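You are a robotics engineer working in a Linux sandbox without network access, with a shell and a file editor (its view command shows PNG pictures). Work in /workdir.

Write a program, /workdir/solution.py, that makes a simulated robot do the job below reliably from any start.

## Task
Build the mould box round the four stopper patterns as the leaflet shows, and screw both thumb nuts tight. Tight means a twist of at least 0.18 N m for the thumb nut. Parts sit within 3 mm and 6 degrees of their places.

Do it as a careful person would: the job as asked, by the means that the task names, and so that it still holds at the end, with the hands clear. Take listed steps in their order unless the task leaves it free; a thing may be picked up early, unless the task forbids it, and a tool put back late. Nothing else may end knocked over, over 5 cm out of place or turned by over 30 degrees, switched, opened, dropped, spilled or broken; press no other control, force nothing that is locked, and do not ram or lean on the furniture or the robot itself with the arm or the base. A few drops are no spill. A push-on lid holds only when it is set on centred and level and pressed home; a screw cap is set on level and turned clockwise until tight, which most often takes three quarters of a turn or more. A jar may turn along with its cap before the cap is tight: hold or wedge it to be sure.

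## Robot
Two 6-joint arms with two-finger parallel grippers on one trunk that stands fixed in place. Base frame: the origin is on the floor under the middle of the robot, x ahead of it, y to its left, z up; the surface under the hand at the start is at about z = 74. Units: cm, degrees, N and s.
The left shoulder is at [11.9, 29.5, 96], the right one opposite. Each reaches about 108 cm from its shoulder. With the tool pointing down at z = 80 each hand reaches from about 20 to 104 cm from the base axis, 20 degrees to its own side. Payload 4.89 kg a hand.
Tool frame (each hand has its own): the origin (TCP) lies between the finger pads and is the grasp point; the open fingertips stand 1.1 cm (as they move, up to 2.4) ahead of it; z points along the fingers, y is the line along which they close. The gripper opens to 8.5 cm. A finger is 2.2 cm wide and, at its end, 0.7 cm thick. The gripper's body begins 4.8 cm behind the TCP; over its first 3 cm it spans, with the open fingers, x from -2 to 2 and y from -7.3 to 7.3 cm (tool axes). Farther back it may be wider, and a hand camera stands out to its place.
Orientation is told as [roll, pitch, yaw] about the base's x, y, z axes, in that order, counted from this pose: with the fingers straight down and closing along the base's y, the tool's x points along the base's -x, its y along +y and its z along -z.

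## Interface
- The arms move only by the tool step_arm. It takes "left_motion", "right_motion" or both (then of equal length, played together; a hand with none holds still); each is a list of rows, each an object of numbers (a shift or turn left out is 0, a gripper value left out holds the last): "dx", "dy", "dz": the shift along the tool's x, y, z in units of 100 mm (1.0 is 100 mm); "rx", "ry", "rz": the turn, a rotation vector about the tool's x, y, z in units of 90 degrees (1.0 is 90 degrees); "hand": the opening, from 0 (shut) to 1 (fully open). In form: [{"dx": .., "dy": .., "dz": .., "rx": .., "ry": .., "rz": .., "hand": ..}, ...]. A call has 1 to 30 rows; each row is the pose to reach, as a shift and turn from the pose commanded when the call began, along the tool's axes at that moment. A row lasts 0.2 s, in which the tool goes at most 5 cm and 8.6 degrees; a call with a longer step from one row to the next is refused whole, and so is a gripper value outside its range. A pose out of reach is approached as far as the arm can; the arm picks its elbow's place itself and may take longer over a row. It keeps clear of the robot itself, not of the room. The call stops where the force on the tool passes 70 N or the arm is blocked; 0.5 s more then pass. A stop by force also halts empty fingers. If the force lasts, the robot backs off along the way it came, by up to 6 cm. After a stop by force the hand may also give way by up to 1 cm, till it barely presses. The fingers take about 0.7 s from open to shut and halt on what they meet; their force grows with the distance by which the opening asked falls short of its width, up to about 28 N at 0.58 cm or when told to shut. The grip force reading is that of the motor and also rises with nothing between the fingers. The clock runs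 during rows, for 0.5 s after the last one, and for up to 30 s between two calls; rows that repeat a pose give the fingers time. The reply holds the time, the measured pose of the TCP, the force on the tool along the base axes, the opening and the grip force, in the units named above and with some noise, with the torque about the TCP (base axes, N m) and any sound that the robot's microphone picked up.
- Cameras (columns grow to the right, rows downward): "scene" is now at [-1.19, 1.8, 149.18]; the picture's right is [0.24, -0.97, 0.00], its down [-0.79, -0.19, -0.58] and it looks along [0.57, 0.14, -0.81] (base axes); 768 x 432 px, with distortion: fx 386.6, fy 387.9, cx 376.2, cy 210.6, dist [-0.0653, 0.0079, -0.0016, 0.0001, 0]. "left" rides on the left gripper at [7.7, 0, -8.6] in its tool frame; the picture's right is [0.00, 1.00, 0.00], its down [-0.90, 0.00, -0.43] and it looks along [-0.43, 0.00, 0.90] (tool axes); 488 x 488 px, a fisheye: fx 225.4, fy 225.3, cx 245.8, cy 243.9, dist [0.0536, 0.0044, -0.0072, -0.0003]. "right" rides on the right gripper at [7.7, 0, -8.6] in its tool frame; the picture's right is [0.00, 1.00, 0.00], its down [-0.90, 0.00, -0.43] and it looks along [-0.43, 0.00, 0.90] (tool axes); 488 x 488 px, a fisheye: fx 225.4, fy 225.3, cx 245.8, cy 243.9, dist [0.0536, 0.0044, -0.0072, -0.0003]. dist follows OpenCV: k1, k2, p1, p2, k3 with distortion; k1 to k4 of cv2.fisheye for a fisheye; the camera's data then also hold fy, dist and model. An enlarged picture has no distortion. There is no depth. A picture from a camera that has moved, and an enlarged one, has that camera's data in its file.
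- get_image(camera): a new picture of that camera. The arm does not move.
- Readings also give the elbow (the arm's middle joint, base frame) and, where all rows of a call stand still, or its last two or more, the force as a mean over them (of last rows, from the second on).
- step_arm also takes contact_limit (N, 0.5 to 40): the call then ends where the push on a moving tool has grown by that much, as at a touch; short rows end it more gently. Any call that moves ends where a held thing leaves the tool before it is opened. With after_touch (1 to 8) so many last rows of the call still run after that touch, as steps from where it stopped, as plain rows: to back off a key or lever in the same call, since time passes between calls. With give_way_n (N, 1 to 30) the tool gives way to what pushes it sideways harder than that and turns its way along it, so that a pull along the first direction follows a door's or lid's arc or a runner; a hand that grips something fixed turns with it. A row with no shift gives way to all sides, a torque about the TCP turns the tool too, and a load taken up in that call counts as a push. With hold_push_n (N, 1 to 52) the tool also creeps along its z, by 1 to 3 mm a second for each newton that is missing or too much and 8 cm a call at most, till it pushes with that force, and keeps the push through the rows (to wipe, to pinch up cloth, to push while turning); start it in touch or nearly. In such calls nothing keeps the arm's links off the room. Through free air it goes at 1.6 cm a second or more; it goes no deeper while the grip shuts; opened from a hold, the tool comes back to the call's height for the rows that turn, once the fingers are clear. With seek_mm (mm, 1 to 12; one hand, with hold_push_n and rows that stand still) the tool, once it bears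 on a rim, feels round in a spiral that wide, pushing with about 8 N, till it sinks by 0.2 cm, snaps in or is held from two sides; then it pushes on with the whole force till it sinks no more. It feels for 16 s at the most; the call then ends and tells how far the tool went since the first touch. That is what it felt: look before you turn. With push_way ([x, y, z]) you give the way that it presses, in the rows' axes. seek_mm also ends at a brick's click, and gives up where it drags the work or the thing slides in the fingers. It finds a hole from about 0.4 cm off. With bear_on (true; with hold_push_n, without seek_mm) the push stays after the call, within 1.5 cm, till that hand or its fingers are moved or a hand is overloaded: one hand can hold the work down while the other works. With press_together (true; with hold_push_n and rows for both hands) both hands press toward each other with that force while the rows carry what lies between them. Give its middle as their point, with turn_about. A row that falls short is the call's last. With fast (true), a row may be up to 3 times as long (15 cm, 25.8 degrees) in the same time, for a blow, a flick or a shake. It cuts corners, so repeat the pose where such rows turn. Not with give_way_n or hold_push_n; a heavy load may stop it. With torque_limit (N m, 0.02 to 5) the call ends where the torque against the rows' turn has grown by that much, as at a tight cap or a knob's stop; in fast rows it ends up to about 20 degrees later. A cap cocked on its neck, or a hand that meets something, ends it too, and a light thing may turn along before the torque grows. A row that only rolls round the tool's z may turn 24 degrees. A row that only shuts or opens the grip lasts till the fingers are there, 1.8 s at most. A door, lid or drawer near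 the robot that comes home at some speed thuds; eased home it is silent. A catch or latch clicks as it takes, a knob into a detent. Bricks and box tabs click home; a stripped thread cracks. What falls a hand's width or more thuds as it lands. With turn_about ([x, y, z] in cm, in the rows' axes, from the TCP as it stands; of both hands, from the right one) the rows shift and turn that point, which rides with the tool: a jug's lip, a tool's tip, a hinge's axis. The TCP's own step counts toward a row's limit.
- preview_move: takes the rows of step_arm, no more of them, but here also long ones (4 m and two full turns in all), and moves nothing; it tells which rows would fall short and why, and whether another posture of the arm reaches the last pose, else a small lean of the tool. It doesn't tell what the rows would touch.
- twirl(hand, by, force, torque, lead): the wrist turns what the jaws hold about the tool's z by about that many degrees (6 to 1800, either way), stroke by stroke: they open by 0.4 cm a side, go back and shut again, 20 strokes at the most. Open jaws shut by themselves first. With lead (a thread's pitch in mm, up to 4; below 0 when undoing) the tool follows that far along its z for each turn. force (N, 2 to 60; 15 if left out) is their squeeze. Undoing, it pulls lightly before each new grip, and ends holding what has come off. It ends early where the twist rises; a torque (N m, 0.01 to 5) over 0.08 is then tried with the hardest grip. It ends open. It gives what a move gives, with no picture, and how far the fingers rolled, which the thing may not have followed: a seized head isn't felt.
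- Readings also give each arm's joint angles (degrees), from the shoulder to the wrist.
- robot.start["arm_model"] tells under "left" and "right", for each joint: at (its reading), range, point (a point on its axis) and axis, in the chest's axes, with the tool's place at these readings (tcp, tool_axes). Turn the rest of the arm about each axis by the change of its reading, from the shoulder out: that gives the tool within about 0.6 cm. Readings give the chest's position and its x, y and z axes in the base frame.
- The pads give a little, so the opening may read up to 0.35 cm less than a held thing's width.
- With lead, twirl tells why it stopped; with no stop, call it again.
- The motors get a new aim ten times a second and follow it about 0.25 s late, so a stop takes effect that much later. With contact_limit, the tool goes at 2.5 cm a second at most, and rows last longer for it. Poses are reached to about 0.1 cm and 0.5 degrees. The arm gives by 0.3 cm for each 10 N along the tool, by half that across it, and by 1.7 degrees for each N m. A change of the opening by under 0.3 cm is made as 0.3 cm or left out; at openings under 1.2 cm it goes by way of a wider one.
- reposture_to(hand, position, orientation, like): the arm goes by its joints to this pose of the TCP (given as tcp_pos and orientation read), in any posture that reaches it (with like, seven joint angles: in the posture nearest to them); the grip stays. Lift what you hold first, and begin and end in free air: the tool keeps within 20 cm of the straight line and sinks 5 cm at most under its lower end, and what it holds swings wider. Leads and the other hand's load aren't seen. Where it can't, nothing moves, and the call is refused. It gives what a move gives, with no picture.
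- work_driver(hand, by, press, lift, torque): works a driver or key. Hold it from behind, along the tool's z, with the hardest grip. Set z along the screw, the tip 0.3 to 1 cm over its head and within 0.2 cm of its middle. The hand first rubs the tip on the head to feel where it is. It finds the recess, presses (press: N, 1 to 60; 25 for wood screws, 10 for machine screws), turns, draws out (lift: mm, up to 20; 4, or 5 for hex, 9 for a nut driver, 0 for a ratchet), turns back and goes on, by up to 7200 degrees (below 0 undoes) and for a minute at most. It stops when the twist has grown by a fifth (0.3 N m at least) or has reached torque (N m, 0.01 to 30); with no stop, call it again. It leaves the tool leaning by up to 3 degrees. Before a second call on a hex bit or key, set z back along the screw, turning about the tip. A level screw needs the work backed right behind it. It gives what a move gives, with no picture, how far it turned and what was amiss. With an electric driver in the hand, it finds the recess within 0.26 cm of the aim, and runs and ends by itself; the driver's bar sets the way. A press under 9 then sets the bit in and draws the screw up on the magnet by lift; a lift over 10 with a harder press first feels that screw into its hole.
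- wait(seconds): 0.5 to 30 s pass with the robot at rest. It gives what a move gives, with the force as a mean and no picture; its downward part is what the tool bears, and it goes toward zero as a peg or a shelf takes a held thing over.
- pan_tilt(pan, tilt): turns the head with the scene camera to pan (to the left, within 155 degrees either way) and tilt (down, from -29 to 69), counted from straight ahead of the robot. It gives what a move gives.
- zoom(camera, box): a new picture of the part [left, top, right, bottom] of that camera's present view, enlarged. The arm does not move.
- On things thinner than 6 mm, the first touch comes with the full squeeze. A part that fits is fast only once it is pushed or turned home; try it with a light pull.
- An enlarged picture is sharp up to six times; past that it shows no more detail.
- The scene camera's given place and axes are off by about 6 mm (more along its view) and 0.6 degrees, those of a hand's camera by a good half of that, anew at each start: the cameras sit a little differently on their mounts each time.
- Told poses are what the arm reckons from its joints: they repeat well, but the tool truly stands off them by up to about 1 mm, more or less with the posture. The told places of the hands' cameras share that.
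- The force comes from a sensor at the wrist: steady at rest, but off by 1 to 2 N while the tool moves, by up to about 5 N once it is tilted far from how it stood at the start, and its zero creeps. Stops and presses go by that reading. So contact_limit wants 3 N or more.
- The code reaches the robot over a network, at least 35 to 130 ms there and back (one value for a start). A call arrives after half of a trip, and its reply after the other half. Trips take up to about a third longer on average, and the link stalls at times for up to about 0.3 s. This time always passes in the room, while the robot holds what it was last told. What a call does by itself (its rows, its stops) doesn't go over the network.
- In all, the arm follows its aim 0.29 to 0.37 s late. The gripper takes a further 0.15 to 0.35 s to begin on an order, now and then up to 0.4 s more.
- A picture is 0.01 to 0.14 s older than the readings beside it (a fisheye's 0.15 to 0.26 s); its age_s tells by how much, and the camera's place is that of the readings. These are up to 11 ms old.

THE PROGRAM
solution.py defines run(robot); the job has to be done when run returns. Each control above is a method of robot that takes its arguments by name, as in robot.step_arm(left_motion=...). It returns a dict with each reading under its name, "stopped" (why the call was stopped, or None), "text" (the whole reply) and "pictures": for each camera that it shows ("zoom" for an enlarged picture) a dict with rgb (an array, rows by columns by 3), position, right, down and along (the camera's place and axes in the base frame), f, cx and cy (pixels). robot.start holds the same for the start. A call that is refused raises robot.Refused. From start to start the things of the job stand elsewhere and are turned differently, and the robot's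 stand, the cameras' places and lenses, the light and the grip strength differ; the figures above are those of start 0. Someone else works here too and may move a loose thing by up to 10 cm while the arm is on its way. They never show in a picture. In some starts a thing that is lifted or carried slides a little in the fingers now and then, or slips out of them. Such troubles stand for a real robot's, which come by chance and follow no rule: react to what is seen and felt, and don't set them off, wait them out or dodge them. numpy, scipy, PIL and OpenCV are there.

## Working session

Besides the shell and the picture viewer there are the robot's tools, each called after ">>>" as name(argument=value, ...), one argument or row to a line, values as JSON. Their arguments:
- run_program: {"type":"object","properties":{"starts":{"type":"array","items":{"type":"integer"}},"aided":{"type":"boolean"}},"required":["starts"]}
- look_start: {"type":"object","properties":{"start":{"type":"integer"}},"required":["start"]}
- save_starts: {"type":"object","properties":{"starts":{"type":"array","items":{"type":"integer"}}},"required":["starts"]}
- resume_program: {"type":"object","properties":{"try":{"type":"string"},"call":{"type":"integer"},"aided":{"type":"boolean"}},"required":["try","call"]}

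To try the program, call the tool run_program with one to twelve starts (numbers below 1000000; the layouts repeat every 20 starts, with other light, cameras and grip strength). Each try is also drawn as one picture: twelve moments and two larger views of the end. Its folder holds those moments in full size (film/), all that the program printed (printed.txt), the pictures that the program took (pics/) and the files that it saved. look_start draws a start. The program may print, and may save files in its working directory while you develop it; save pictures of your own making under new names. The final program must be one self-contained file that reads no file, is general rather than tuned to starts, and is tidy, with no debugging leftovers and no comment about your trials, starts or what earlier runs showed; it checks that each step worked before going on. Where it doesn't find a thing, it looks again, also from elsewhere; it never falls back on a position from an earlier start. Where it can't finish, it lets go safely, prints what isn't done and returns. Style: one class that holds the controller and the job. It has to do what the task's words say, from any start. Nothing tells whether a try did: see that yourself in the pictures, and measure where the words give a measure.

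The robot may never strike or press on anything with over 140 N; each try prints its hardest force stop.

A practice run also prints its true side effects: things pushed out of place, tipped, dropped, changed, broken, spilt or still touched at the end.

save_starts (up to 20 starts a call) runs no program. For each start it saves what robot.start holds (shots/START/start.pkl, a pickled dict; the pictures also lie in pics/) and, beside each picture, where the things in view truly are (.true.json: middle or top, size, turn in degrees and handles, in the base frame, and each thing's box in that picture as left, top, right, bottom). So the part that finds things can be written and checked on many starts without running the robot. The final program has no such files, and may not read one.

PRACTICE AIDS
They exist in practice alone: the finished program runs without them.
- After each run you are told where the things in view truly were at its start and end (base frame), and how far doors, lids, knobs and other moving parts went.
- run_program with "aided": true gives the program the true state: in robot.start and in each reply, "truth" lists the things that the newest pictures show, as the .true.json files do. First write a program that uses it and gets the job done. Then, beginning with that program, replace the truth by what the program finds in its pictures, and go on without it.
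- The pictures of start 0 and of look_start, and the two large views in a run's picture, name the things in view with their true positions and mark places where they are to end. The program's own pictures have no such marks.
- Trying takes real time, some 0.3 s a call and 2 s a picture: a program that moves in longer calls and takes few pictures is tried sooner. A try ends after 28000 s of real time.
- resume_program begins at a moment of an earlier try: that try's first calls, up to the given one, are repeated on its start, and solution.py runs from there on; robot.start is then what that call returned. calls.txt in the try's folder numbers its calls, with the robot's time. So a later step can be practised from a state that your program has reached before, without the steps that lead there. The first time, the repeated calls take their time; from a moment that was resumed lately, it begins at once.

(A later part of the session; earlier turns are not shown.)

```bash
cd /workdir; sed -n 1110,1665p solution.py
```

```text
    return pose(picture["position"], left @ right)


def find_parts(views, wanted, taken):
    """The loose parts that the views show outside the taken solids, the likeliest of each kind first."""
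    bare = colour_map(views, "table", [TABLE])
    parts, where = [], ~footprint(taken, 0.5)
    for kind in LOOSE_KINDS:
        found = []
        for frame in candidates(views, kind, wanted[kind.name] + 6, where) if wanted[kind.name] else []:
            quality, frame = confirm(views, kind, frame)
            solids = placed(kind, frame)
            around = footprint(solids, 3.0) & ~footprint(solids, 1.0)
            quality *= 0.5 + 0.5 * ramp(bare[around].sum() / max(around.sum(), 1), 0.1, 0.45)
            if quality > 0.3:
                found.append(SimpleNamespace(kind=kind, pose=frame, quality=quality))
        found.sort(key=lambda part: -part.quality)
        for part in found[:wanted[kind.name]]:
            where &= ~footprint(placed(kind, part.pose), 0.7)
            parts.append(part)
        for view in views:
            view.scores.pop(kind.colour, None)
    return parts


def find_rack(views, taken):
    """The rack, as a list of its kind and pose, and the walls in its slots. Both are empty if it is not seen."""
    fits = []
    for frame, yaw in product(candidates(views, RACKED, 2, ~footprint(taken, 5.0)), (0, 180)):
        frame = frame @ upright(0, 0, 0, yaw)
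        near = [view for view in views if match(view, RACKED, frame, 0.1)]
        for search in (0.8, 0.3):
            frame, support = fit(near, RACKED, frame, (0.5, 0.5, 0, 0, 0, 3), search)
        fits.append((support, frame))
    support, frame = max(fits, key=lambda option: option[0], default=(0, None))
    if support < 0.5:
        return [], []
    return [(RACK, frame)], [SimpleNamespace(kind=kind, pose=frame @ pose((x, y, 0))) for kind, x, y in SLOTS]


def search_cells(views, known, height):
    """For each colour of the kit, the cells where a fallen part may lie and nothing else has its colour.

    The table's near edge is left out, since the floor beyond it looks like a wall of the box."""
    views, cells = [hide(view, known) for view in views], {}
    low = (ndimage.minimum_filter(height, 9) < 3) & ((height == 0).cumsum(0) > 5 / CELL)
    for colour in {kind.colour for kind in LOOSE_KINDS + [LONG_WALL]}:
        shown = np.max([colour_map(views, colour, [TABLE + z], least=2) for z in (0.3, 1.5, 3, 4.5)], axis=0)
        foreign = ndimage.binary_dilation((shown > 0.6) & (height > 0), iterations=3)
        cells[colour] = low & ~foreign
        for view in views:
            view.scores.pop(colour)
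    return cells


def patches(views, kind, count, where, tops):
    """The points at which the views best agree on a patch of a part's colour and size."""
    levels, reach = np.arange(0.7, 10, 1.4), min(kind.size, 4.0) / CELL
    evidence = np.array([colour_map(views, kind.colour, [TABLE + z], least=2.5) for z in levels])
    inner, outer = (ndimage.gaussian_filter(evidence, (0, width, width)) for width in (0.6 * reach, 1.8 * reach))
    borne = levels[:, None, None] < ndimage.maximum_filter(tops, int(2 * reach)) + kind.size + 0.7
    stack = (inner - outer) * borne * where
    response = stack.max(0)
    peaks = np.argwhere((response == ndimage.maximum_filter(response, int(2 * reach) + 3)) & (response > 0.02))
    return [np.array([MAP_X[i], MAP_Y[j], TABLE + levels[stack[:, i, j].argmax()]])
            for i, j in sorted(peaks, key=lambda peak: -response[tuple(peak)])[:count]]


def triangulate(views, kind, frame, slack):
    """How well the views show the part turned as in the pose, and the pose shifted to where their rays meet."""
    curvature, qualities = 0.002 * np.eye(3), []
    pull = curvature @ middle_of(kind, frame)
    for view in views:
        hit = match(view, kind, frame, slack)
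        if hit and hit[0] > 0:
            eye = inverse(view.sight)[:3, 3]
            ray = middle_of(kind, hit[1]) - eye
            across = hit[0] ** 2 * (np.eye(3) - np.outer(ray, ray) / (ray @ ray))
            curvature, pull = curvature + across, pull + across @ eye
            qualities.append(hit[0])
    shift = np.linalg.solve(curvature, pull) - middle_of(kind, frame)
    return sum(qualities) / max(len(views), 1), pose(shift) @ frame


def lying_poses(views, kind, point):
    """The poses near a point, each at another tilt, in which a part's silhouette fits the views best."""
    slack, poses = 1.2 + kind.size / 3, []
    for tilt in kind.tilts:
        level = not tilt[1] and tilt[0] in (0, 180)
        period = kind.fold if level else 180 if kind.ends_alike and tilt == (90, 0) else 360
        trials = [triangulate(views, kind, pose(point, turn((0, 0, yaw)) @ turn((*tilt, 0)))
                              @ pose((0, 0, -kind.height / 2)), slack)
                  for yaw in np.arange(0, period or 1, min(50 / kind.size, 15))]
        best = max(range(len(trials)), key=lambda index: trials[index][0])
        poses.append(trials[best])
        if period == 360:
            poses.append(trials[(best + len(trials) // 2) % len(trials)])
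    return [frame for quality, frame in sorted(poses, key=lambda option: -option[0])[:6] if quality > 0.05]


def panel_poses(view, kind):
    """The poses in which a wall's face would fill one of the smooth white patches of a view."""
    steep = np.hypot(*np.gradient(cv2.GaussianBlur(view.tones[2], (0, 0), 0.8)))
    face, poses = rectangle(kind.half[0], kind.height / 2, 0), []
    for limit in (0.008, 0.016, 0.04):
        smooth = ndimage.binary_opening((steep < limit) & (colour_score(view, "white") > 0.2), iterations=2)
        labels, _ = ndimage.label(smooth)
        for label in np.flatnonzero(np.bincount(labels[smooth]) > 500):
            patch = ndimage.binary_dilation(labels == label, iterations=2)
            corners = cv2.approxPolyN(cv2.convexHull(np.argwhere(patch)[:, ::-1].astype(np.float32)), 4)
            if patch.sum() < 0.7 * cv2.contourArea(corners) or corners.size < 8:
                continue
            for first in (0, 1):
                rays = (np.roll(corners.reshape(4, 2), first, 0) - view.centre) / view.focal
                _, turns, places, misses = cv2.solvePnPGeneric(face, rays, np.eye(3), None, flags=cv2.SOLVEPNP_IPPE)
                for vector, place, miss in zip(turns, places, np.ravel(misses)):
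                    frame = (inverse(view.sight) @ pose(place.ravel(), turn(np.degrees(vector.ravel())))
                             @ pose((0, kind.height / 2, 0), turn((90, 0, 0))))
                    poses += [frame] * int(miss * place[2, 0] < 0.5)
    return poses


def nearest_views(views, place):
    """The four nearest of the views that show a place on the table."""
    ring = circle(2, TABLE + 1, *place[:2])
    showing = [view for view in views if pick_pixels(view.free, project(view, ring)[None]).any()]
    return sorted(showing, key=lambda view: np.linalg.norm(inverse(view.sight)[:3, 3] - ring[0]))[:4]


def agreement(view, kind, frame):
    """The share of a part's edges that one view bears out."""
    points, _, edges, weight = find_edges(view, kind, frame, 2.5)
    near = np.linalg.norm(edges - project(view, carry(frame, points)), axis=1) < 1.5
    return (near & (weight > 0)).sum() / max(len(points), 8 * kind.size + 4)


def rate(views, kind, frame, solids, reach, sway=10):
    """Fits a guess at a fallen part to the nearest views, and scores how well edges and colour agree.

    It may be off by reach along its length, and by sway in its tilt. A part is likelier to lie level.
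    A dome that stands on its head has the outline of an upright one that hovers."""
    middle, spread = middle_of(kind, frame), (0.6, 0.6, 0.6, sway, sway, 10)
    near = [hide_nearer(view, solids, middle) for view in nearest_views(views, middle)]
    for search in (1.4, 0.7)[not kind.flat:]:
        frame, _ = fit(near, kind, frame, spread, search, base_axes=True)
    if heights(kind, frame).min() < TABLE + 0.3:
        frame, spread = on_table(kind, frame), (0.3, 0.3, 0.03, sway / 2, sway / 2, 5)
    frame, support = fit_along(near, kind, frame, spread, reach, base_axes=True)
    support = min(support, sorted([0, 0] + [agreement(view, kind, frame) for view in near])[-2])
    shown = [hit[0] for hit in (match(view, kind, frame, 0.05) for view in near) if hit]
    support, quality = (support, np.mean(shown)) if shown else (0.65 * support, 0)
    score = (support if kind in WALLS else 0.65 * support + 0.5 * min(quality, 0.7)) + 0.05 * (not sway)
    if kind is DOME and tilt_of(frame) < 30:
        score -= 0.15 * ramp(min(abs(frame[2, 3] - TABLE - ground) for ground in (0, DECK)), 0.2, 0.4)
    return SimpleNamespace(score=score, pose=frame)


def distinct(kind, finds):
    """The finds, the best first, without those that lie about where a better one does."""
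    kept = []
    for find in sorted(finds, key=lambda find: -find.score):
        if all(np.linalg.norm(middle_of(kind, find.pose) - middle_of(kind, other.pose)) > 1.2 for other in kept):
            kept.append(find)
    return kept


def locate(views, kind, where, height, known, guesses):
    """Where the views may show a fallen part, the likeliest find first.

    It has to lie within the cells given, on the table or on what stands there: the known things
    (each a kind and a pose) and those of the map of heights."""
    def possible(frame, play):
        aloft = heights(kind, frame).min() - TABLE
        return (where[cells_of(middle_of(kind, frame)[None])][0]
                and -play < aloft < tops[footprint(placed(kind, frame), CELL)].max(initial=0) + play)

    solids, tops = solids_of(known), tops_of(height, solids_of(known))
    alike = solids_of([(other, frame) for other, frame in known if other.colour == kind.colour and other is not PLATE])
    views = [hide(view, alike) for view in views]
    trials = candidates(views, kind, 2, where) if kind.flat else []
    for point in patches(views, kind, 2 if kind.flat else 5, where, tops):
        trials += lying_poses(nearest_views(views, point), kind, point)
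    for view in views if kind in WALLS else ():
        trials += panel_poses(view, kind)
    trials = guesses + [frame for frame in trials if possible(frame, 3.0)]
    finds = distinct(kind, [rate(views, kind, frame, solids, 0) for frame in trials])
    angles = (0, kind.fold / 3, -kind.fold / 3) if kind.fold in (45, 90) else [0]
    for find in finds[:3]:
        finds += [rate(views, kind, find.pose @ upright(0, 0, 0, angle), solids, 3) for angle in angles]
        finds.append(rate(views, kind, levelled(kind, find.pose), solids, 3, sway=0))
    alike = [SimpleNamespace(score=9, pose=frame) for other, frame in known if other is kind]
    return distinct(kind, alike + [find for find in finds if possible(find.pose, 0.7)])[len(alike):]


# ---------------------------------------------------------------------- the job

SURVEY_LANES = {"left": (54, 34, 14), "right": (-42, -23, -4)}
SURVEY_STOPS = ((44, 0), (61, 0), (77, 0), (80, 20))    # x and lean
SURVEY_Z = 108.0
CLEAR_Z = TABLE + 11.5      # over every loose thing
ROW_UNITS = np.array([10, 10, 10, 90, 90, 90])
PLAY = np.array([0.1, 0.1, 0.1, 0.35, 0.35, 0.35])
PITCH = 1.0                 # mm, of the studs' thread
RUN_DOWN = 1850             # how far a started nut turns till it is just short of the bar
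SNUG, FIRM, TIGHT = 0.06, 0.22, 0.26    # N m
MOVES_PER_STEP, REPEATS = 36, 5         # how long a step is tried, and how often through the same trouble
LIKELY, SURE = 0.5, 0.7                 # scores of a fallen part, seen from afar and from near
PLUMB = grasp_of(0)
NO_PLAN = SimpleNamespace(grasp=PLUMB, room=-1, cost=1000)


class MouldBuilder:
    """The controller of the two arms, and the job that it does with them.

    One arm works at a time while the other is parked. A step that goes wrong raises
    RuntimeError, or LookupError where a thing is not where it was seen last."""

    def __init__(self, robot):
        self.robot, self.now = robot, robot.start
        self.side = "right"
        self.lens = {side: robot.start["pictures"][side] for side in SIDES}
        self.bias = {side: np.zeros(3) for side in SIDES}
        self.aim = {side: self.tool(side) for side in SIDES}
        self.correction = {side: np.zeros(6) for side in SIDES}
        self.usual_tone = {side: usual_tone(self.lens[side]["rgb"]) for side in SIDES}
        self.tone = dict(self.usual_tone)
        self.plate = self.height = self.cells = self.held = None
        self.work = None        # the part that the hand has gone for, till it is seen in its seat or set down
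        self.steps, self.seats, self.parts, self.stands, self.failed_grips = [], [], [], [], []
        self.tight, self.aside = False, 4

    # ------------------------------------------------------------------ moving

    def tool(self, side=None):
        side = side or self.side
        axes = Rotation.from_euler("xyz", self.now[f"{side}_orientation"], degrees=True).as_matrix()
        return pose(self.now[f"{side}_tcp_pos"] + self.bias[side], axes @ TOOL_DOWN)

    def opening(self):
        return self.now[f"{self.side}_gripper_width"]

    def take(self, reply, aim=None):
        """Takes in a reply. Rows count from the commanded pose, which the arm is within its play of."""
        start, self.now = self.tool()[:3, 3], reply
        if aim is None or reply["stopped"]:
            self.aim[self.side] = self.tool()
        else:
            miss = step_of(inverse(aim) @ self.tool())
            self.aim[self.side] = rigid(aim @ nudge(miss - 0.7 * np.clip(miss, -PLAY, PLAY)))
        if self.held:
            way = self.tool()[:3, 3] - start
            self.work.trail = start + way * max(0.5, 1 - 6 / (np.linalg.norm(way) + 1e-6))
            if self.opening() < max(self.held.width - 0.7, 0.2) or "left the tool" in (reply["stopped"] or ""):
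                self.held = None
                raise LookupError(f"the {self.work.kind.name} slipped out of the fingers")
        return reply["stopped"]

    def step(self, shifts, opening=None, **options):
        """One call of step_arm, with a row for each shift of the commanded pose."""
        rows = [dict(zip(("dx", "dy", "dz", "rx", "ry", "rz"), (step_of(shift) / ROW_UNITS).tolist()))
                for shift in shifts]
        if opening is not None:
            rows[0]["hand"] = float(np.clip(opening / WIDE_OPEN, 0, 1))
        reply = self.robot.step_arm(**{f"{self.side}_motion": rows}, **options)
        return self.take(reply, None if "hold_push_n" in options else self.aim[self.side] @ shifts[-1])

    def follow(self, path, opening=None, rest=0, **options):
        """Takes the tool through the poses and rests at the last. Tells why it stopped short, if so."""
        path = list(path) + [path[-1]] * rest
        while path:
            aim = self.aim[self.side]
            path[:1] = between(self.side, aim, path[0], stride=4.9)
            shifts = list(takewhile(lambda shift: np.linalg.norm(turn_vector(shift)) < 165,
< truncated lines 274-295 >
....step([pose()], opening)

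    def built(self):
        return [(STUDS, self.plate)] + [(seat.kind, self.plate @ seat.pose) for seat in self.seats if seat.filled]

    def loose(self, but=None):
        return [(part.kind, part.pose) for part in self.parts if part is not but]

    def known(self, but=None):
        """The kinds and poses of all the things that have been measured."""
        return self.loose(but) + self.built() + [(PLATE, self.plate), (PINS, self.plate)] + self.stands

    def relief(self, but=None):
        return relief(self.height, solids_of(self.known(but)))

    def held_solids(self):
        return placed(self.held.kind, self.tool() @ self.held.grip) if self.held else []

    def hand_and_load(self, opening):
        """Points all over the hand and what it holds, in the tool frame."""
        load = placed(self.held.kind, self.held.grip) if self.held else []
        return np.vstack([hand_points(round(opening + 0.3))] + [edge_points(solid) for solid in load])

    def travel(self, goal, opening=None):
        """Goes up, across and down to a pose by the lowest way that keeps off everything."""
        if self.height is None:
            path = route(self.side, self.aim[self.side], goal, SURVEY_Z, 0)
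        else:
            path = best_route(self.relief(), self.side, self.aim[self.side], goal,
                              self.hand_and_load(max(self.opening(), opening or 0)))
        if opening is not None and self.tool()[2, 3] < CLEAR_Z + 2:
            rise = sum(gap(tool, path[0]) < 0.1 for tool in path)
            stopped = self.follow(path[:rise]) or self.follow(path[rise - 1:], opening, rest=3)
        else:
            stopped = self.follow(path, opening, rest=3)
        if stopped:
            raise RuntimeError(f"the {self.side} arm was stopped on its way: {stopped}")

    def park(self):
        self.travel(hand_pose((42, 62 * SIDES[self.side], SURVEY_Z), 0))

    def take_turn(self, side):
        if self.side != side:
            self.park()
        self.side = side

    # ------------------------------------------------------------------ looking

    def look(self, point, radius):
        """An enlarged view from the working hand of what lies within radius of a point."""
        lens = self.lens[self.side]
        x, y, z = carry(inverse(self.tool() @ MOUNT), point)
        angle = np.arctan2(np.hypot(x, y), z)
        middle = (lens["cx"], lens["cy"]) + lens["f"] * angle * np.array([x, y]) / max(np.hypot(x, y), 1e-6)
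        half = int(np.clip(lens["f"] * np.arctan2(radius, np.linalg.norm([x, y, z])), 41, 125))
        left, top = (int(np.clip(place, half + 40, len(lens["rgb"]) - half - 40)) - half for place in middle)
        box = [left, top, left + 2 * half, top + 2 * half]
        picture = self.robot.zoom(camera=self.side, box=box)["pictures"]["zoom"]
        tone = table_tone(picture["rgb"], self.usual_tone[self.side])
        if tone is not None:
            self.tone[self.side] = tone
        view = make_view(picture, self.tone[self.side], self.opening(), self.correction[self.side])
        drift = 0.15 * np.clip((view.tool - self.tool())[:3, 3], -0.2, 0.2)
        self.bias[self.side] += drift
        self.aim[self.side] = pose(drift) @ self.aim[self.side]
        return view

    def scan(self):
        """Views of the whole table, each arm's of its own half. Every other scan is taken from a little aside."""
        views, self.aside = {side: [] for side in SIDES}, 0 if self.aside else 4
        for side in SIDES:
            self.take_turn(side)
            self.travel(hand_pose((SURVEY_STOPS[0][0], SURVEY_LANES[side][0], SURVEY_Z), 0), WIDE_OPEN)
            for lane, y in enumerate(np.add(SURVEY_LANES[side], self.aside * SIDES[side])):
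                for x, lean in SURVEY_STOPS[::-1] if lane % 2 else SURVEY_STOPS:
                    if self.move(hand_pose((x - self.aside, y, SURVEY_Z), 0, lean), rest=1) is None:
                        views[side].append(self.look((x + 3 + 0.8 * lean, y, TABLE), 30))
        return views

    def views_round(self, point, radius):
        """Views of a place from four sides. For the two farther ones the hand turns its camera outward."""
        if not self.held and point[1] * SIDES[self.side] < -12:
            self.take_turn(other_side(self.side))
        views, near, far = [], np.clip(point[0] - 2, 39, 70), np.clip(point[0] + 6, 48, 79)
        for i, j in QUARTERS:
            tool = (hand_pose((far, point[1] + 2 * j, TABLE + 27), -110 * j) if i > 0 else
                    hand_pose((near, point[1] + 9 * j, TABLE + 27), 0, np.clip(1.5 * (point[0] - near), 0, 30)))
            self.travel(tool, None if self.held else WIDE_OPEN)
            views.append(hide(self.look(point, radius), self.held_solids()))
        return views

    def survey(self):
        """Finds the plate, the loose parts and all else that stands on the table."""
        views = self.scan()
        everything = views["left"] + views["right"]
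        found = candidates(everything, PLATE, 4)
        scores = [ring_colours(everything, frame).max(0).min() for frame in found]
        if max(scores, default=0) < 0.2:
            raise LookupError("the base plate was not found")
        self.plate = found[int(np.argmax(scores))]
        for side in reversed(SIDES):
            self.calibrate(side)
            for view in views[side]:
                view.sight = inverse(view.told @ nudge(self.correction[side]))
        self.steps = leaflet(read_rings(everything, self.plate))
        self.seats = sum(self.steps, [])
        rack, walls = find_rack(everything, placed(PLATE, self.plate))
        wanted = Counter(seat.kind.name for seat in self.seats)
        self.parts = walls + find_parts(everything, wanted, solids_of([(PLATE, self.plate)] + rack))
        self.stands = rack + [(STAND, part.pose) for part in self.parts if part.kind is BAR]
        self.height = carve(everything, solids_of(self.known()))
        self.cells = search_cells(everything, solids_of(self.known()), self.height)

    def calibrate(self, side):
        """Finds how the hand's camera sits, from views of the plate at several turns and places."""
        self.take_turn(side)
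        middle, groups = carry(self.plate, (0, 0, DECK)), []
        heading = np.degrees(np.arctan2(middle[1] - 42 * SIDES[side], middle[0] - 6)) + 12 * SIDES[side]
        for shift, turns in (((0, 11, 31), [0]), ((0, 0, 31), (-120, 0, 120)), ((0, 0, 14), (120, 0, -120)),
                             ((0, -11, 31), [0])):
            groups.append([])
            for angle in turns:
                if self.move(hand_pose(middle + turn((0, 0, heading)) @ shift, heading + angle), rest=3) is None:
                    groups[-1].append(hide(self.look(middle, 15), placed(STUDS, self.plate)))
        correction, plate, support = calibrate(groups, self.plate)
        if support < 0.75:
            raise LookupError("the base plate could not be measured")
        self.correction[side], self.plate = correction, plate

    def measure(self, part):
        """Measures a loose part from where the hand is. Tells whether it is about where it was thought to be."""
        kind, before = part.kind, part.pose
        view = self.look(middle_of(kind, before), max(6.5, kind.size + 2))
        others = solids_of(self.built() + self.loose() * (not kind.flat))
        frame = remeasure(hide_nearer(view, others, middle_of(kind, before)), kind, before)
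        if frame is None:
            raise LookupError(f"the {kind.name} is not where it was")
        part.pose = frame
        return (np.linalg.norm(middle_of(kind, before) - middle_of(kind, frame)) < 0.7
                and np.linalg.norm(turn_vector(inverse(before) @ frame)) < 8)

    def measure_plate(self, seat):
        """Measures the plate from over a seat. Tells whether it is about where it was, and else looks for it.

        Where the box hides the plate, it keeps its pose."""
        middle = carry(self.plate, (0.6 * seat.pose[0, 3], 0.6 * seat.pose[1, 3], DECK))
        view = hide(self.look(middle, 14), solids_of(self.built()) + self.held_solids())
        level = upright(*self.plate[:2, 3], TABLE, yaw_of(self.plate))
        if len(trace(view, PLATE, level)[0]) < 25:
            return True
        frame, support = fit([view], PLATE, level, (0.5, 0.5, 0.1, 0, 0, 2), search=0.5)
        self.plate = frame if support > 0.48 else self.find_plate_again()
        return support > 0.48

    def find_plate_again(self):
        """The plate's pose, from views round where it was."""
        views, fits, near = self.views_round(self.plate[:3, 3], 24), [], footprint([circle(13, 0, *self.plate[:2, 3])])
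        for guess in [self.plate] + best_places(covered_map(views, TABLE + DECK), PLATE, 2, near):
            frame = guess @ upright(0, 0, 0, 180 * (abs(wrap(yaw_of(guess) - yaw_of(self.plate))) > 90))
            for search in (1.5, 0.8, 0.4):
                built = [carry(frame @ inverse(self.plate), solid) for solid in solids_of(self.built())]
                frame, support = fit([hide(view, built) for view in views], PLATE, frame, (2, 2, 0, 0, 0, 5), search)
            fits.append((support, frame))
        support, frame = max(fits, key=lambda option: option[0])
        if support < 0.55:
            raise LookupError("the base plate was not found again")
        return frame

    def locate(self, views, kind, guesses, least):
        """The poses at which the views show a part with at least some score, the likeliest first."""
        finds = locate(views, kind, self.cells[kind.colour], self.height, self.known(), guesses)
        return [find.pose for find in finds if find.score > least]

    def find_again(self, kind, trail=None, guesses=()):
        """Looks for a part round where it was last, or else over the whole table, and tells whether it is found."""
        seats = [seat for seat in self.seats if seat.kind is kind and not seat.filled]
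        guesses = [*guesses] + [self.plate @ seat.pose for seat in seats]
        for near in [trail, None][trail is None:]:
            views = sum(self.scan().values(), []) if near is None else self.views_round(near, 20)
            for guess in self.locate(views, kind, guesses, LIKELY)[:3]:
                views = self.views_round(middle_of(kind, guess), kind.size + 3)
                for frame in self.locate(views, kind, [guess], SURE)[:1]:
                    home = [seat for seat in seats if is_home(kind, self.plate @ seat.pose, frame)]
                    if home:
                        home[0].filled = True
                    else:
                        self.parts.append(SimpleNamespace(kind=kind, pose=frame))
                    return True
        return False

    def look_at_held(self):
        kind = self.held.kind
        if kind.flat and not self.held.edgewise:
            return self.look(carry(self.tool(), (0.55 * kind.half[0], 0, 2)), 0.7 * kind.half[0] + 2)
        return self.look(middle_of(kind, self.tool() @ self.held.grip), max(4.0, kind.size + 0.5))

    def fit_held(self, view, guess, spread, search=0.35):
        """How the held part sits in the tool's frame, and the share of its edges that agree."""
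        frame, support = fit_along([view], self.held.kind, view.tool @ guess, spread, search, search=search)
        return inverse(view.tool) @ frame, support

    def hold(self, grip, width, askew):
        """Notes that the part in work is between the fingers."""
        self.held = SimpleNamespace(kind=self.work.kind, grip=grip, width=width, askew=askew,
                                    edgewise=abs(grip[1, 1]) < 0.7)
        self.note_grip()

    def note_grip(self):
        """Measures the part between the fingers. Unless it is askew, it stands where its height is known."""
        held, view = self.held, self.look_at_held()
        spread = (0.2, 0.2, 0.1, 1.5, 1.5, 0.5) if held.askew else (0.2, 0.2, 0.003, 0.3, 0.1, 0.5)
        grip, support = self.fit_held(view, held.grip, spread)
        if support > 0.5:
            held.grip = grip
        seen, _ = self.fit_held(view, held.grip, slide_spread(held.kind))
        off = step_of(inverse(held.grip) @ seen)
        held.seen = seen if np.linalg.norm(off[:3]) < 0.25 and np.linalg.norm(off[3:]) < 3 else held.grip

    def check_grip(self):
        """Follows up a slide of the held part in the fingers."""
        held, view, spread = self.held, self.look_at_held(), slide_spread(self.held.kind)
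        _, still = fit([view], held.kind, view.tool @ held.seen, spread / 60, search=0.35)
        seen, support = self.fit_held(view, held.seen, spread)
        if support < 0.5:
            seen, support = max((seen, support), self.fit_held(view, held.seen, 3 * spread, search=1.0),
                                key=lambda option: option[1])
        if support > max(0.5, still + 0.2):
            held.askew |= tilt_of(inverse(held.seen) @ seen) > 2.5
            held.grip, held.seen = seen @ inverse(held.seen) @ held.grip, seen

    def inspect(self, seat):
        """Tells whether the part sits in its seat. In doubt it looks from two more sides, and at the plate too."""
        self.lift(max(CLEAR_Z + 4 - self.tool()[2, 3], 4), stride=2, rest=3)
        kind, over, views = seat.kind, self.aim[self.side], []
        for aside, play in ((0, 0.06), (6, 0.2), (-6, 0.2)):
            if aside:
                self.travel(over @ pose((0, aside, 0)))
                self.measure_plate(seat)
            frame = self.plate @ seat.pose
            views.append(self.look(middle_of(kind, frame), max(5.0, kind.size + 2)))
            seen, support = fit(views, kind, frame, (play, play, 0.4, 2, 2, 2 * bool(kind.fold)))
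            if support > (0.8 if kind is DOME else 0.6) and is_home(kind, frame, seen):
                return True
        return False

    # ------------------------------------------------------------------ planning

    def place_option(self, seat, side, grasp):
        """The cost, the pose on the plate and the pinch with which the arm best seats a part after a grasp.

        The pose is None where the part has to be laid down again first."""
        kind, options = seat.kind, []
        if grasp.edgewise:
            return (*self.place_option(seat, other_side(side), PLUMB)[:2], edge_pinch(kind))
        direct = grasp.steps == 0 and (seat.roomy or abs(grasp.pitch) + abs(grasp.slant) < 10)
        for angle in seat.turns if direct else ():
            spot = seat.pose @ upright(0, 0, 0, angle)
            pinch = pinch_pose(kind, grasp.slant, grasp.pitch, seat.aside * spot[1, 0])
            tool = self.plate @ spot @ pinch
            if reachable(side, tool) and reachable(side, raised(tool, seat.depth + 4)):
                options.append((strain(side, tool), spot, pinch))
        return min(options, key=lambda option: option[0], default=(6, None, pinch_pose(kind, grasp.slant, grasp.pitch)))
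```

```bash
cd /workdir; sed -n 1665,2120p solution.py; ls dev; ls -la --time-style=full-iso runs/035_start50/pics | tail -5; ls -la --time-style=full-iso runs/035_start50/film | head; ls -ld --time-style=full-iso runs/035_*
```

```text
        return min(options, key=lambda option: option[0], default=(6, None, pinch_pose(kind, grasp.slant, grasp.pitch)))

    def effort(self, side, tool):
        """A cost for how the arm stands at a pose and for the failures near it, or None if it is out of reach."""
        if not (reachable(side, tool) and reachable(side, raised(tool, 4))):
            return None
        failures = sum(gap(tool, other) < 2 and min(abs(tool[:3, 1] @ other[:3, 1]), tool[:3, 2] @ other[:3, 2]) > 0.9
                       for other in self.failed_grips)
        return strain(side, tool) + 0.3 * (side != self.side) + 5 * failures

    def plan(self, seat, part, ranges):
        """The arm and the square grasp of a part that have the most room and take the fewest steps."""
        best, options = NO_PLAN, {}
        for grasp, side in product(grasps(part.kind, part.pose), SIDES):
            if best.cost < grasp.cost:
                break
            key = (side, grasp.edgewise, grasp.slant, round(grasp.pitch))
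            cost, spot, pinch = options[key] = options.get(key) or self.place_option(seat, side, grasp)
            _, tool = gripping_pose(part.kind, part.pose, grasp, pinch)
            effort = self.effort(side, tool)
            if effort is not None:
                room = arm_clearance(ranges, side, tool, hand_points(round(grasp.opening, 1)))
                cost += grasp.cost + effort + crowding(room)
                if cost < best.cost:
                    best = SimpleNamespace(seat=seat, part=part, side=side, grasp=grasp, pinch=pinch,
                                           spot=spot, room=room, cost=cost)
        return best

    def plan_roughly(self, seat, part):
        """The best of the rough grasps of a part, with the pads' room worked out exactly."""
        kind, best = part.kind, NO_PLAN
        bounds = facets(self.known(part), middle_of(kind, part.pose), kind.size + 7)
        ranges = relief(self.height, solids_of(self.known(part) + [(kind, part.pose)]))
        unknown = relief(self.height, [])
        for grasp, pinch in rough_grasps(kind, part.pose):
            if best.cost < grasp.cost:
                break
            _, tool = gripping_pose(kind, part.pose, grasp, pinch)
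            pads, upper = (points(round(grasp.opening, 2)) for points in (pad_points, hand_points))
            room = depth_clear(bounds, carry(tool, pads))
            if room < -0.05 or best.cost < grasp.cost + pinching(room):
                continue
            room = min(room, depth_clear(bounds, carry(tool @ pose((0, -grasp.shift, 0)), pad_points(grasp.width))),
                       *(depth_clear(bounds, carry(drawn_back(tool, height), pads)) for height in (1, 2.5, 5)),
                       clearance(unknown, carry(tool, pads)).min() + 0.3)
            for side in SIDES:
                effort = self.effort(side, tool)
                if effort is not None:
                    free = min(room, arm_clearance(ranges, side, tool, upper[upper[:, 2] < -1]))
                    if grasp.cost + effort + pinching(free) < best.cost:
                        best = SimpleNamespace(seat=seat, part=part, side=side, grasp=grasp, pinch=pinch, spot=None,
                                               room=free, cost=grasp.cost + effort + pinching(free))
        return best

    def plan_drag(self, seat, part):
        """The best way to drag a wall that lies face up out onto the open table."""
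        kind, best, ranges = part.kind, NO_PLAN, self.relief(part)
        if kind not in WALLS or abs(part.pose[2, 1]) < 0.7:
            return best
        bounds = facets(self.known(part), middle_of(kind, part.pose), 40)
        for way in drag_ways(kind, part.pose, bounds, ranges, relief(self.height, [])):
            for tool, side in product(pressing_poses(kind, part.pose), SIDES):
                path = [pose(share * way) @ tool for share in np.linspace(0, 1, 8)]
                efforts = [self.effort(side, path[0]), self.effort(side, path[-1])]
                if None not in efforts:
                    room = min(arm_clearance(ranges, side, station, hand_points(2)) for station in path)
                    cost = 4 + max(efforts) + pinching(room - 0.2) + np.linalg.norm(way) / 5
                    if cost < best.cost:
                        best = SimpleNamespace(seat=seat, part=part, side=side, spot=None, room=room, cost=cost,
                                               grasp=grasp_of(2, opening=2, rough=True, way=way),
                                               pinch=inverse(part.pose) @ tool)
        return best

    def choose(self, seats, parts):
        """The plan for the next of some seats. A part that lies on the plate goes first, one hemmed in last."""
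        def cheapest(plans):
            return min(plans, key=lambda plan: plan.cost, default=NO_PLAN)

        plate = footprint(placed(PLATE, self.plate))
        parts = [part for part in parts if any(part.kind is seat.kind for seat in seats)]
        parts = [part for part in parts if plate[cells_of(carry(part.pose, part.kind.corners))].any()] or parts
        plans = []
        for seat in seats:
            plans.append(cheapest(self.plan(seat, part, self.relief(part)) for part in parts if part.kind is seat.kind))
            if plans[-1].room > 0.4 and plans[-1].cost < 12 * plans[-1].grasp.steps + 19:
                return plans[-1]
        plan = cheapest(plans)
        if plan.room < 0.25 or plan.cost > 12 * plan.grasp.steps + 22:
            others = [planner(next(seat for seat in seats if seat.kind is part.kind), part)
                      for part in parts for planner in (self.plan_roughly, self.plan_drag)]
            limit = min(plan.cost - 12, 25) if plan.room > 0 else min(plan.cost, 45)
            plan = cheapest(others) if cheapest(others).cost < limit else plan
        if plan is NO_PLAN:
            raise RuntimeError(f"the fingers cannot get at the {parts[0].kind.name}")
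        return plan

    def free_spot(self):
        """A pose for the held part on the bare table, where there is room for the hand and the next grip is easy."""
        kind, grip, ranges = self.held.kind, self.held.grip, self.relief()
        seat = next(seat for seat in self.seats if seat.kind is kind and not seat.filled)
        points, spots = self.hand_and_load(self.opening() + GAPE), []
        places = [(clearance(ranges, np.array([[x, y, TABLE]]))[0], x, y)
                  for x, y in product(range(38, 76, 3), range(-30, 31, 3)) if np.hypot(x - 6, abs(y) + 42) < 88]
        for rest, yaw in product(lays(kind, grip), range(0, 360, 30)):
            options = []
            for room, x, y in places:
                frame = on_table(kind, upright(x, y, 0, yaw) @ rest)
                tool = off_table(frame @ inverse(grip), self.opening())
                if room > 3.5 and reachable(self.side, tool):
                    options.append((crowding(arm_clearance(ranges, self.side, tool, points) - 0.5) - min(room, 8) / 2
                                    + strain(self.side, tool) + gap(tool, self.tool()) / 50, frame))
            spots += [(cost + 1.5 * self.plan(seat, SimpleNamespace(kind=kind, pose=frame), ranges).cost, frame)
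                      for cost, frame in sorted(options, key=lambda option: option[0])[:3]]
        if not spots:
            raise RuntimeError("there is no room on the table to set the part down")
        return min(spots, key=lambda spot: spot[0])[1]

    # ------------------------------------------------------------------ handling

    def approach(self, plan):
        """Brings the open fingers just over a part, and gives the plan for gripping it as it is found."""
        def over(height):
            _, tool = gripping_pose(kind, part.pose, plan.grasp, plan.pinch)
            return drawn_back(tool, height - carry(tool, fingertips(plan.grasp.opening))[:, 2].min())

        kind, part = plan.part.kind, plan.part
        self.parts = [other for other in self.parts if other is not part]
        self.work, part.seat = part, None
        for _ in range(4):
            part.trail = middle_of(kind, part.pose)
            self.take_turn(plan.side)
            top = heights(kind, part.pose).max()
            self.travel(raised(over(top + 1), max(CLEAR_Z - top - 1, 1)), plan.grasp.opening)
            if self.measure(part):
                self.lower(over(top + 1), stride=1.0, rest=2)
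                if self.measure(part):
                    return plan
            plan = self.choose([plan.seat], [part])
        raise LookupError(f"the {kind.name} did not stay in its place")

    def lower(self, goal, **options):
        """Goes to a pose through what should be free air."""
        if self.move(goal, contact_limit=6, **options):
            self.failed_grips.append(goal)
            self.lift(2)
            raise RuntimeError(f"the {self.side} hand met something")

    def feel_ground(self, tool, grasp):
        """Takes the open fingers to a pose, or so far that their tips end at the ground as they close.

        They have to press on it lightly to get hold of a wall's edges."""
        touched = self.move(tool @ pose((0, 0, 0.9 if grasp.edgewise else 0.7)), stride=0.08, contact_limit=4)
        if touched or grasp.edgewise:
            play = -0.18 if grasp.edgewise else 0.04
            tool = self.tool() @ pose((0, 0, tip_reach(self.opening()) - tip_reach(grasp.width) - play))
        self.move(tool, stride=0.2, rest=2)

    def drag(self, plan):
        """Puts the fingertips on a wall from just over it, and drags it along the table."""
        _, tool = gripping_pose(plan.part.kind, plan.part.pose, plan.grasp, plan.pinch)
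        self.failed_grips.append(tool)
        self.lower(raised(tool, 0.6), stride=0.5)
        if self.move(raised(tool, -0.8), stride=0.1, contact_limit=4):
            self.press(6, rows=4)
            for share in (0.4, 0.4, 0.35):
                shift = self.aim[self.side][:3, :3].T @ plan.grasp.way * share
                if self.step([pose(shift * row / 24) for row in range(1, 25)], hold_push_n=6):
                    break
        self.work.trail = self.tool()[:3, 3]
        self.lift(3)

    def fetch(self, plan):
        """Picks up a part from just over it."""
        kind, grasp = plan.part.kind, plan.grasp
        frame, tool = gripping_pose(kind, plan.part.pose, grasp, plan.pinch)
        shallow = grasp.edgewise or grasp.rough
        if np.linalg.norm((self.tool() - tool)[:3, 3]) > 2.5:
            self.lower(drawn_back(tool, 1.0), stride=0.5)
        self.lower(drawn_back(tool, 0.3 * shallow), stride=0.3, rest=2)
        if shallow:
            self.feel_ground(tool, grasp)
        self.set_opening(max(grasp.width - 1, 0) * shallow)
        if abs(self.opening() - grasp.width) > 0.25 + 0.15 * grasp.rough:
            self.failed_grips.append(tool)
            self.release()
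            raise LookupError(f"the fingers missed the {kind.name}")
        grip = inverse(plan.pinch)
        grip[[0, 2], 3] = (inverse(self.tool()) @ frame)[[0, 2], 3]
        self.hold(grip, grasp.width, askew=tilt_of(frame) > 1 or grasp.rough)
        if self.lift(3, contact_limit=20):
            self.release()
            raise RuntimeError(f"the {kind.name} is stuck")

    def release(self):
        """Opens the fingers a little and draws them off."""
        self.held = None
        self.set_opening(self.opening() + 0.8)
        self.lift(3)

    def hand_over(self):
        """Passes a flat part that is held by its edges to the other hand, which takes it by its faces."""
        kind, giver, taker = self.held.kind, self.side, other_side(self.side)
        tool, pinch = meeting(kind, giver, taker, self.held.grip)
        self.travel(tool)
        self.check_grip()
        held, frame = self.held, self.tool() @ self.held.grip
        self.side, self.held = taker, None
        try:
            self.travel(frame @ pinch @ pose((0, 0, -9)), kind.width + GAPE + 0.4)
            self.move(frame @ pinch @ pose((0, 0, -3)), stride=1.0, rest=1, contact_limit=6)
            if not self.move(frame @ pinch, stride=0.3, rest=2, contact_limit=5):
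                self.set_opening(0)
            if abs(self.opening() - kind.width) > 0.2:
                self.move(frame @ pinch @ pose((0, 0, -9)), stride=1.0, opening=kind.width + GAPE)
                raise RuntimeError(f"the {taker} hand missed the {kind.name}")
        except RuntimeError:
            self.take_turn(giver)
            self.held = held
            raise
        self.side = giver
        self.set_opening(kind.height + GAPE)
        self.move(self.aim[giver] @ pose((0, 0, -9)), stride=1.0)
        self.take_turn(taker)
        side_up = turned(kind, (180 * (pinch[2, 2] > 0), 0, 0))
        self.hold(inverse(pinch) @ side_up, kind.width, askew=True)

    def touch_down(self):
        """Lowers the held part onto a free spot of the table. A flat part is pressed till it stands square."""
        kind, frame = self.held.kind, self.free_spot()
        self.travel(raised(frame, CLEAR_Z - TABLE) @ inverse(self.held.grip))
        self.check_grip()
        tool = off_table(frame @ inverse(self.held.grip), self.opening())
        if not self.move(raised(tool, 0.8), stride=1.0, contact_limit=6):
            self.move(raised(tool, -0.8), stride=0.08, contact_limit=4)
        if kind.flat and not self.held.edgewise:
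            self.press(15, rows=10)
            now = self.tool() @ self.held.grip
            frame = upright(*middle_of(kind, now)[:2], TABLE, yaw_of(now))
            self.held.grip, self.held.askew = inverse(self.tool()) @ frame, False
            self.press(2)
            self.note_grip()
        return on_table(kind, pose((self.tool() @ self.held.grip)[:3, 3], frame[:3, :3]))

    def set_down(self):
        """Leaves the held part on the table. One that would not go into its seat is looked at afresh."""
        part = self.work
        part.pose = self.touch_down()
        self.release()
        if part.seat:
            self.find_again(part.kind, middle_of(part.kind, part.pose), [part.pose])
        else:
            self.parts.append(part)

    def deliver(self, seat, spot):
        """Takes the held part to its seat and puts it in, from a new look each time that it does not go."""
        def goal():
            return self.plate @ spot @ inverse(self.held.grip)

        def ready():
            if not self.measure_plate(seat):
                return False
            self.check_grip()
            return not (self.held.askew and seat.kind in WALLS)

        for _ in range(4):
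            if self.held.askew and seat.kind in WALLS:
                self.touch_down()
            self.travel(raised(goal(), CLEAR_Z + 0.5 - TABLE - spot[2, 3]))
            if not ready():
                continue
            self.move(raised(goal(), self.tool()[2, 3] - goal()[2, 3]))
            self.lower(raised(goal(), seat.depth + 0.8), stride=1.0, rest=3)
            if not ready():
                continue
            self.work.seat = seat
            if seat.kind in WALLS:
                done = self.slide_in(seat, spot)
            else:
                self.move(raised(goal(), seat.depth + 0.5), stride=0.15, rest=1, contact_limit=6)
                done = self.screw_on(seat, goal()) if seat.kind is NUT else self.insert(seat, goal())
            if done:
                return
            self.lift(goal()[2, 3] + seat.depth + 1.5 - self.tool()[2, 3], stride=0.3, contact_limit=20)
            self.held.askew = True
        raise RuntimeError(f"the {seat.kind.name} did not go home")

    def short_of(self, goal):
        return self.tool()[2, 3] - goal[2, 3]

    def insert(self, seat, goal):
        """Lowers the held part onto its pin or into its hole, feeling for it if need be. Tells whether it is home."""
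        if not self.move(raised(goal, max(seat.depth - 0.6, 0.3)), stride=0.1, contact_limit=5):
            self.move(raised(goal, -0.6), stride=0.1, contact_limit=6)
        force, play = (8, 0.3) if seat.kind is DOME else (12, 0.5)
        if self.short_of(goal) > 0.35:
            self.press(force, rows=5, seek_mm=3)
        self.press(force)
        if self.short_of(goal) > 0.35 or gap(self.tool(), goal) > play:
            return False
        self.release()
        return True

    def slide_in(self, seat, spot):
        """Threads the held wall into its slots and slides it down. Tells whether it is home."""
        stations = [self.plate @ spot @ frame @ inverse(self.held.grip) for frame in threading(seat.kind, seat.depth)]
        goal, path = self.plate @ spot @ inverse(self.held.grip), []
        for start, end in zip([self.aim[self.side]] + stations, stations):
            path += between(self.side, start, end, stride=0.14) + [end] * 2
        if not self.follow(path, contact_limit=8) and not self.move(raised(goal, 0.5), stride=0.3, contact_limit=8):
            self.move(raised(goal, -0.6), stride=0.1, contact_limit=8)
        if self.short_of(goal) < 0.8:
            self.press(14)
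        if self.short_of(goal) > 0.35:
            return False
        self.release()
        return True

    def twirl(self, by, torque):
        """Turns the nut between the fingers by an angle. Tells whether it held firm before that."""
        while by > 45:
            reply = self.robot.twirl(hand=self.side, by=min(by, 1800), force=15, torque=torque, lead=PITCH)
            if self.take(reply):
                slipped_at = re.search(r"about ([\d.]+) N m", reply["stopped"])
                return float(slipped_at[1]) >= FIRM if slipped_at else "twist" in reply["stopped"]
            by -= max(float(reply["fingers rolled"]), 200)
        return False

    def screw_on(self, seat, goal):
        """Starts the held nut on its stud and runs it down close to the bar. Tells whether it caught."""
        self.move(raised(goal, seat.depth - 0.8), stride=0.08, contact_limit=4)
        if self.short_of(goal) > seat.depth - 0.05:
            self.press(8, rows=5, seek_mm=2)
        self.step([nudge((0, 0, 0, 0, 0, angle)) for angle in range(10, 121, 10)], hold_push_n=4)
        if self.short_of(goal) > seat.depth - 0.1:
            return False
        self.held = None
        self.twirl(RUN_DOWN, SNUG)
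        self.lift(3)
        return True

    def reach_nut(self, seat):
        """Puts the open fingers of the handier arm round a nut on its stud."""
        def tool():
            return raised(self.plate @ spot @ pinch_pose(NUT, 0), 0.1)

        options = {side: self.place_option(seat, side, PLUMB) for side in SIDES}
        self.take_turn(min(SIDES, key=lambda side: options[side][0] + 1.0 * (side != self.side)))
        spot = options[self.side][1]
        if spot is None:
            raise RuntimeError("a thumb nut is out of reach")
        for _ in range(3):
            self.travel(raised(tool(), 3), NUT.width + GAPE)
            if self.measure_plate(seat):
                self.move(raised(tool(), 2), stride=0.5, rest=1)
                self.lower(tool(), stride=0.3, rest=2)
                return
        raise LookupError("the base plate did not stay in its place")

    def tighten(self, seats):
        """Tightens the nuts by turns till neither gives any more.

        Weak fingers slide on a nut before the twist is TIGHT. It then has to be FIRM, which is still enough."""
        held_firm, trouble = 0, "they kept turning"
        for seat in seats[::-1] * 4:
            try:
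                self.reach_nut(seat)
                held_firm = held_firm + 1 if self.twirl(900, TIGHT) or self.twirl(1800, FIRM) else 0
                self.lift(3)
            except (RuntimeError, LookupError) as error:
                held_firm, trouble = 0, error
            if held_firm >= 3:
                self.tight = True
                return
        raise RuntimeError(f"the thumb nuts did not come tight: {trouble}")

    def install(self, seats):
        """Takes a part for one of the seats, and puts it in if the grip allows."""
        plan = self.approach(self.choose(seats, self.parts))
        if plan.grasp.way is not None:
            self.drag(plan)
            return
        self.fetch(plan)
        if plan.grasp.edgewise:
            self.hand_over()
        if plan.spot is not None:
            self.deliver(plan.seat, plan.spot)

    def wind_up(self):
        """Sets the part in work down if it is still held, or else sees it in its seat or finds where it has got to."""
        part = self.work
        if self.held:
            self.set_down()
        elif part.seat and self.inspect(part.seat):
            part.seat.filled = True
        else:
            self.find_again(part.kind, part.trail, [part.pose])
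        self.work = None

    def fill(self, seats):
        """Fills the seats of one step, starting over with a part whenever something goes wrong."""
        troubles = Counter()
        for _ in range(MOVES_PER_STEP):
            empty = [seat for seat in seats if not seat.filled]
            if not empty:
                return
            try:
                if self.work:
                    self.wind_up()
                elif any(part.kind is seat.kind for part, seat in product(self.parts, empty)):
                    self.install(empty)
                elif not self.find_again(empty[0].kind):
                    raise LookupError(f"no {empty[0].kind.name} was found")
            except (RuntimeError, LookupError) as trouble:
                troubles[str(trouble)] += 1
                if troubles[str(trouble)] == REPEATS:
                    raise
        raise RuntimeError("too much went wrong in one step")

    def finish(self):
        """Lets go of what is still held, takes the hand clear and tells what is not done."""
        try:
            if self.held:
                self.touch_down()
                self.release()
            self.park()
        except (RuntimeError, LookupError, self.robot.Refused) as trouble:
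            print(f"Could not clear away: {trouble}")
        missing = Counter(seat.kind.name for seat in self.seats if not seat.filled)
        if not self.seats:
            print("Not done: nothing has been built.")
        elif missing or not self.tight:
            print("Not done:", ", ".join([f"{count} x {name}" for name, count in missing.items()]
                                         + ["tightening the thumb nuts"] * (not self.tight)))
        else:
            print("The mould box is built and both thumb nuts are tight.")

    def run(self):
        try:
            try:
                self.survey()
            except LookupError:
                self.survey()
            for seats in self.steps:
                self.fill(seats)
                if seats[0].kind is NUT:
                    self.tighten(seats)
        except (RuntimeError, LookupError, self.robot.Refused) as trouble:
            print(f"Stopped: {trouble}")
        self.finish()


def run(robot):
    MouldBuilder(robot).run()
cache_012_start0.pkl
cache_012_start10.pkl
cache_012_start15.pkl
cache_012_start17.pkl
cache_012_start2.pkl
cache_012_start4.pkl
cache_012_start5.pkl
cache_012_start9.pkl
cache_013_start1.pkl
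cache_013_start11.pkl
cache_013_start12.pkl
cache_013_start13.pkl
cache_013_start14.pkl
cache_013_start16.pkl
cache_013_start18.pkl
cache_013_start19.pkl
cache_013_start3.pkl
cache_013_start6.pkl
cache_013_start7.pkl
cache_013_start8.pkl
cache_014_start0.pkl
cache_014_start1.pkl
cache_014_start10.pkl
cache_014_start15.pkl
cache_014_start16.pkl
cache_014_start17.pkl
cache_014_start2.pkl
cache_014_start3.pkl
cache_014_start4.pkl
cache_014_start5.pkl
cache_014_start7.pkl
cache_016_start40.pkl
cache_016_start44.pkl
cache_016_start47.pkl
cache_016_start50.pkl
cache_016_start52.pkl
cache_016_start54.pkl
cache_016_start55.pkl
cache_016_start56.pkl
cache_016_start57.pkl
cache_016_start59.pkl
cache_019_start2002.pkl
cache_020_start2013.pkl
cache_020_start2015.pkl
cache_020_start2017.pkl
cache_022_start3014.pkl
cache_022_start3017.pkl
cache_022_start3019.pkl
cache_022_start3022.pkl
cache_022_start3023.pkl
cache_028_start5006.pkl
cache_028_start5007.pkl
cache_028_start5075.pkl
cache_028_start5085.pkl
cache_028_start5099.pkl
cache_029_start3016.pkl
cache_029_start5037.pkl
cache_029_start5093.pkl
cache_029_start6002.pkl
cache_029_start6008.pkl
cache_029_start6009.pkl
cal.pkl
cal0.npy
cal0.py
dims.py
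dims2.py
drops.py
e1.py
e2.py
e3.py
e4.py
e5.py
ed.py
ends.py
grips.py
lib0.py
lint.py
mont.py
off.py
ov.py
recal.pkl
recal.py
rect.py
rv.py
searches.py
searches2.py
seg.sh
slips.py
sum.sh
t.py
t1.py
t10.py
t11.py
t12.py
t13.py
t14.py
t15.py
t2.py
t20.py
t21.py
t22.py
t23.py
t24.py
t25.py
t26.py
t27.py
t28.py
t29.py
t3.py
t30.py
t31.py
t32.py
t33.py
t34.py
t35.py
t36.py
t37.py
t38.py
t39.py
t4.py
t40.py
t41.py
t42.py
t43.py
t44.py
t45.py
t46.py
t47.py
t48.py
t49.py
t5.py
t50.py
t51.py
t52.py
t53.py
t54.py
t55.py
t56.py
t57.py
t58.py
t59.py
t6.py
t60.py
t7.py
t8.py
t9.py
x_drop.py
x_edge.py
x_flip.py
x_flip2.py
x_plate.py
-rw-r--r-- 1 agent agent 290639 1970-01-01 00:00:00.000000000 +0000 098_zoom.png
-rw-r--r-- 1 agent agent    196 1970-01-01 00:00:00.000000000 +0000 100_zoom.json
-rw-r--r-- 1 agent agent 301436 1970-01-01 00:00:00.000000000 +0000 100_zoom.png
-rw-r--r-- 1 agent agent    192 1970-01-01 00:00:00.000000000 +0000 103_zoom.json
-rw-r--r-- 1 agent agent 280866 1970-01-01 00:00:00.000000000 +0000 103_zoom.png
total 2812
drwxr-xr-x 2 agent agent   4096 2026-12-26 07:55:09.957493798 +0000 .
drwxr-xr-x 4 agent agent   4096 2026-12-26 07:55:10.489493821 +0000 ..
-rw-r--r-- 1 agent agent 250283 1970-01-01 00:00:00.000000000 +0000 00_0s.png
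-rw-r--r-- 1 agent agent 238978 1970-01-01 00:00:00.000000000 +0000 01_13s.png
-rw-r--r-- 1 agent agent 243271 1970-01-01 00:00:00.000000000 +0000 02_19s.png
-rw-r--r-- 1 agent agent 232131 1970-01-01 00:00:00.000000000 +0000 03_33s.png
-rw-r--r-- 1 agent agent 234841 1970-01-01 00:00:00.000000000 +0000 04_44s.png
-rw-r--r-- 1 agent agent 233895 1970-01-01 00:00:00.000000000 +0000 05_55s.png
-rw-r--r-- 1 agent agent 235191 1970-01-01 00:00:00.000000000 +0000 06_64s.png
drwxr-xr-x 4 agent agent 4096 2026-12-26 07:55:10.489493821 +0000 runs/035_start50
drwxr-xr-x 4 agent agent 4096 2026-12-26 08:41:15.197610431 +0000 runs/035_start8015
drwxr-xr-x 4 agent agent 4096 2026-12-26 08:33:00.761589577 +0000 runs/035_start9000
drwxr-xr-x 4 agent agent 4096 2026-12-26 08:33:02.261589640 +0000 runs/035_start9001
drwxr-xr-x 4 agent agent 4096 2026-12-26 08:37:44.877601560 +0000 runs/035_start9002
drwxr-xr-x 4 agent agent 4096 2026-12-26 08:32:26.517588133 +0000 runs/035_start9003
drwxr-xr-x 4 agent agent 4096 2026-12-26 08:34:26.749593204 +0000 runs/035_start9004
drwxr-xr-x 4 agent agent 4096 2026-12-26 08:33:52.593591763 +0000 runs/035_start9005
drwxr-xr-x 4 agent agent 4096 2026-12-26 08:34:49.977594183 +0000 runs/035_start9006
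drwxr-xr-x 4 agent agent 4096 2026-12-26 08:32:49.629589107 +0000 runs/035_start9007
drwxr-xr-x 4 agent agent 4096 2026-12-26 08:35:08.065594946 +0000 runs/035_start9008
drwxr-xr-x 4 agent agent 4096 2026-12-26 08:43:56.181617221 +0000 runs/035_start9009
```

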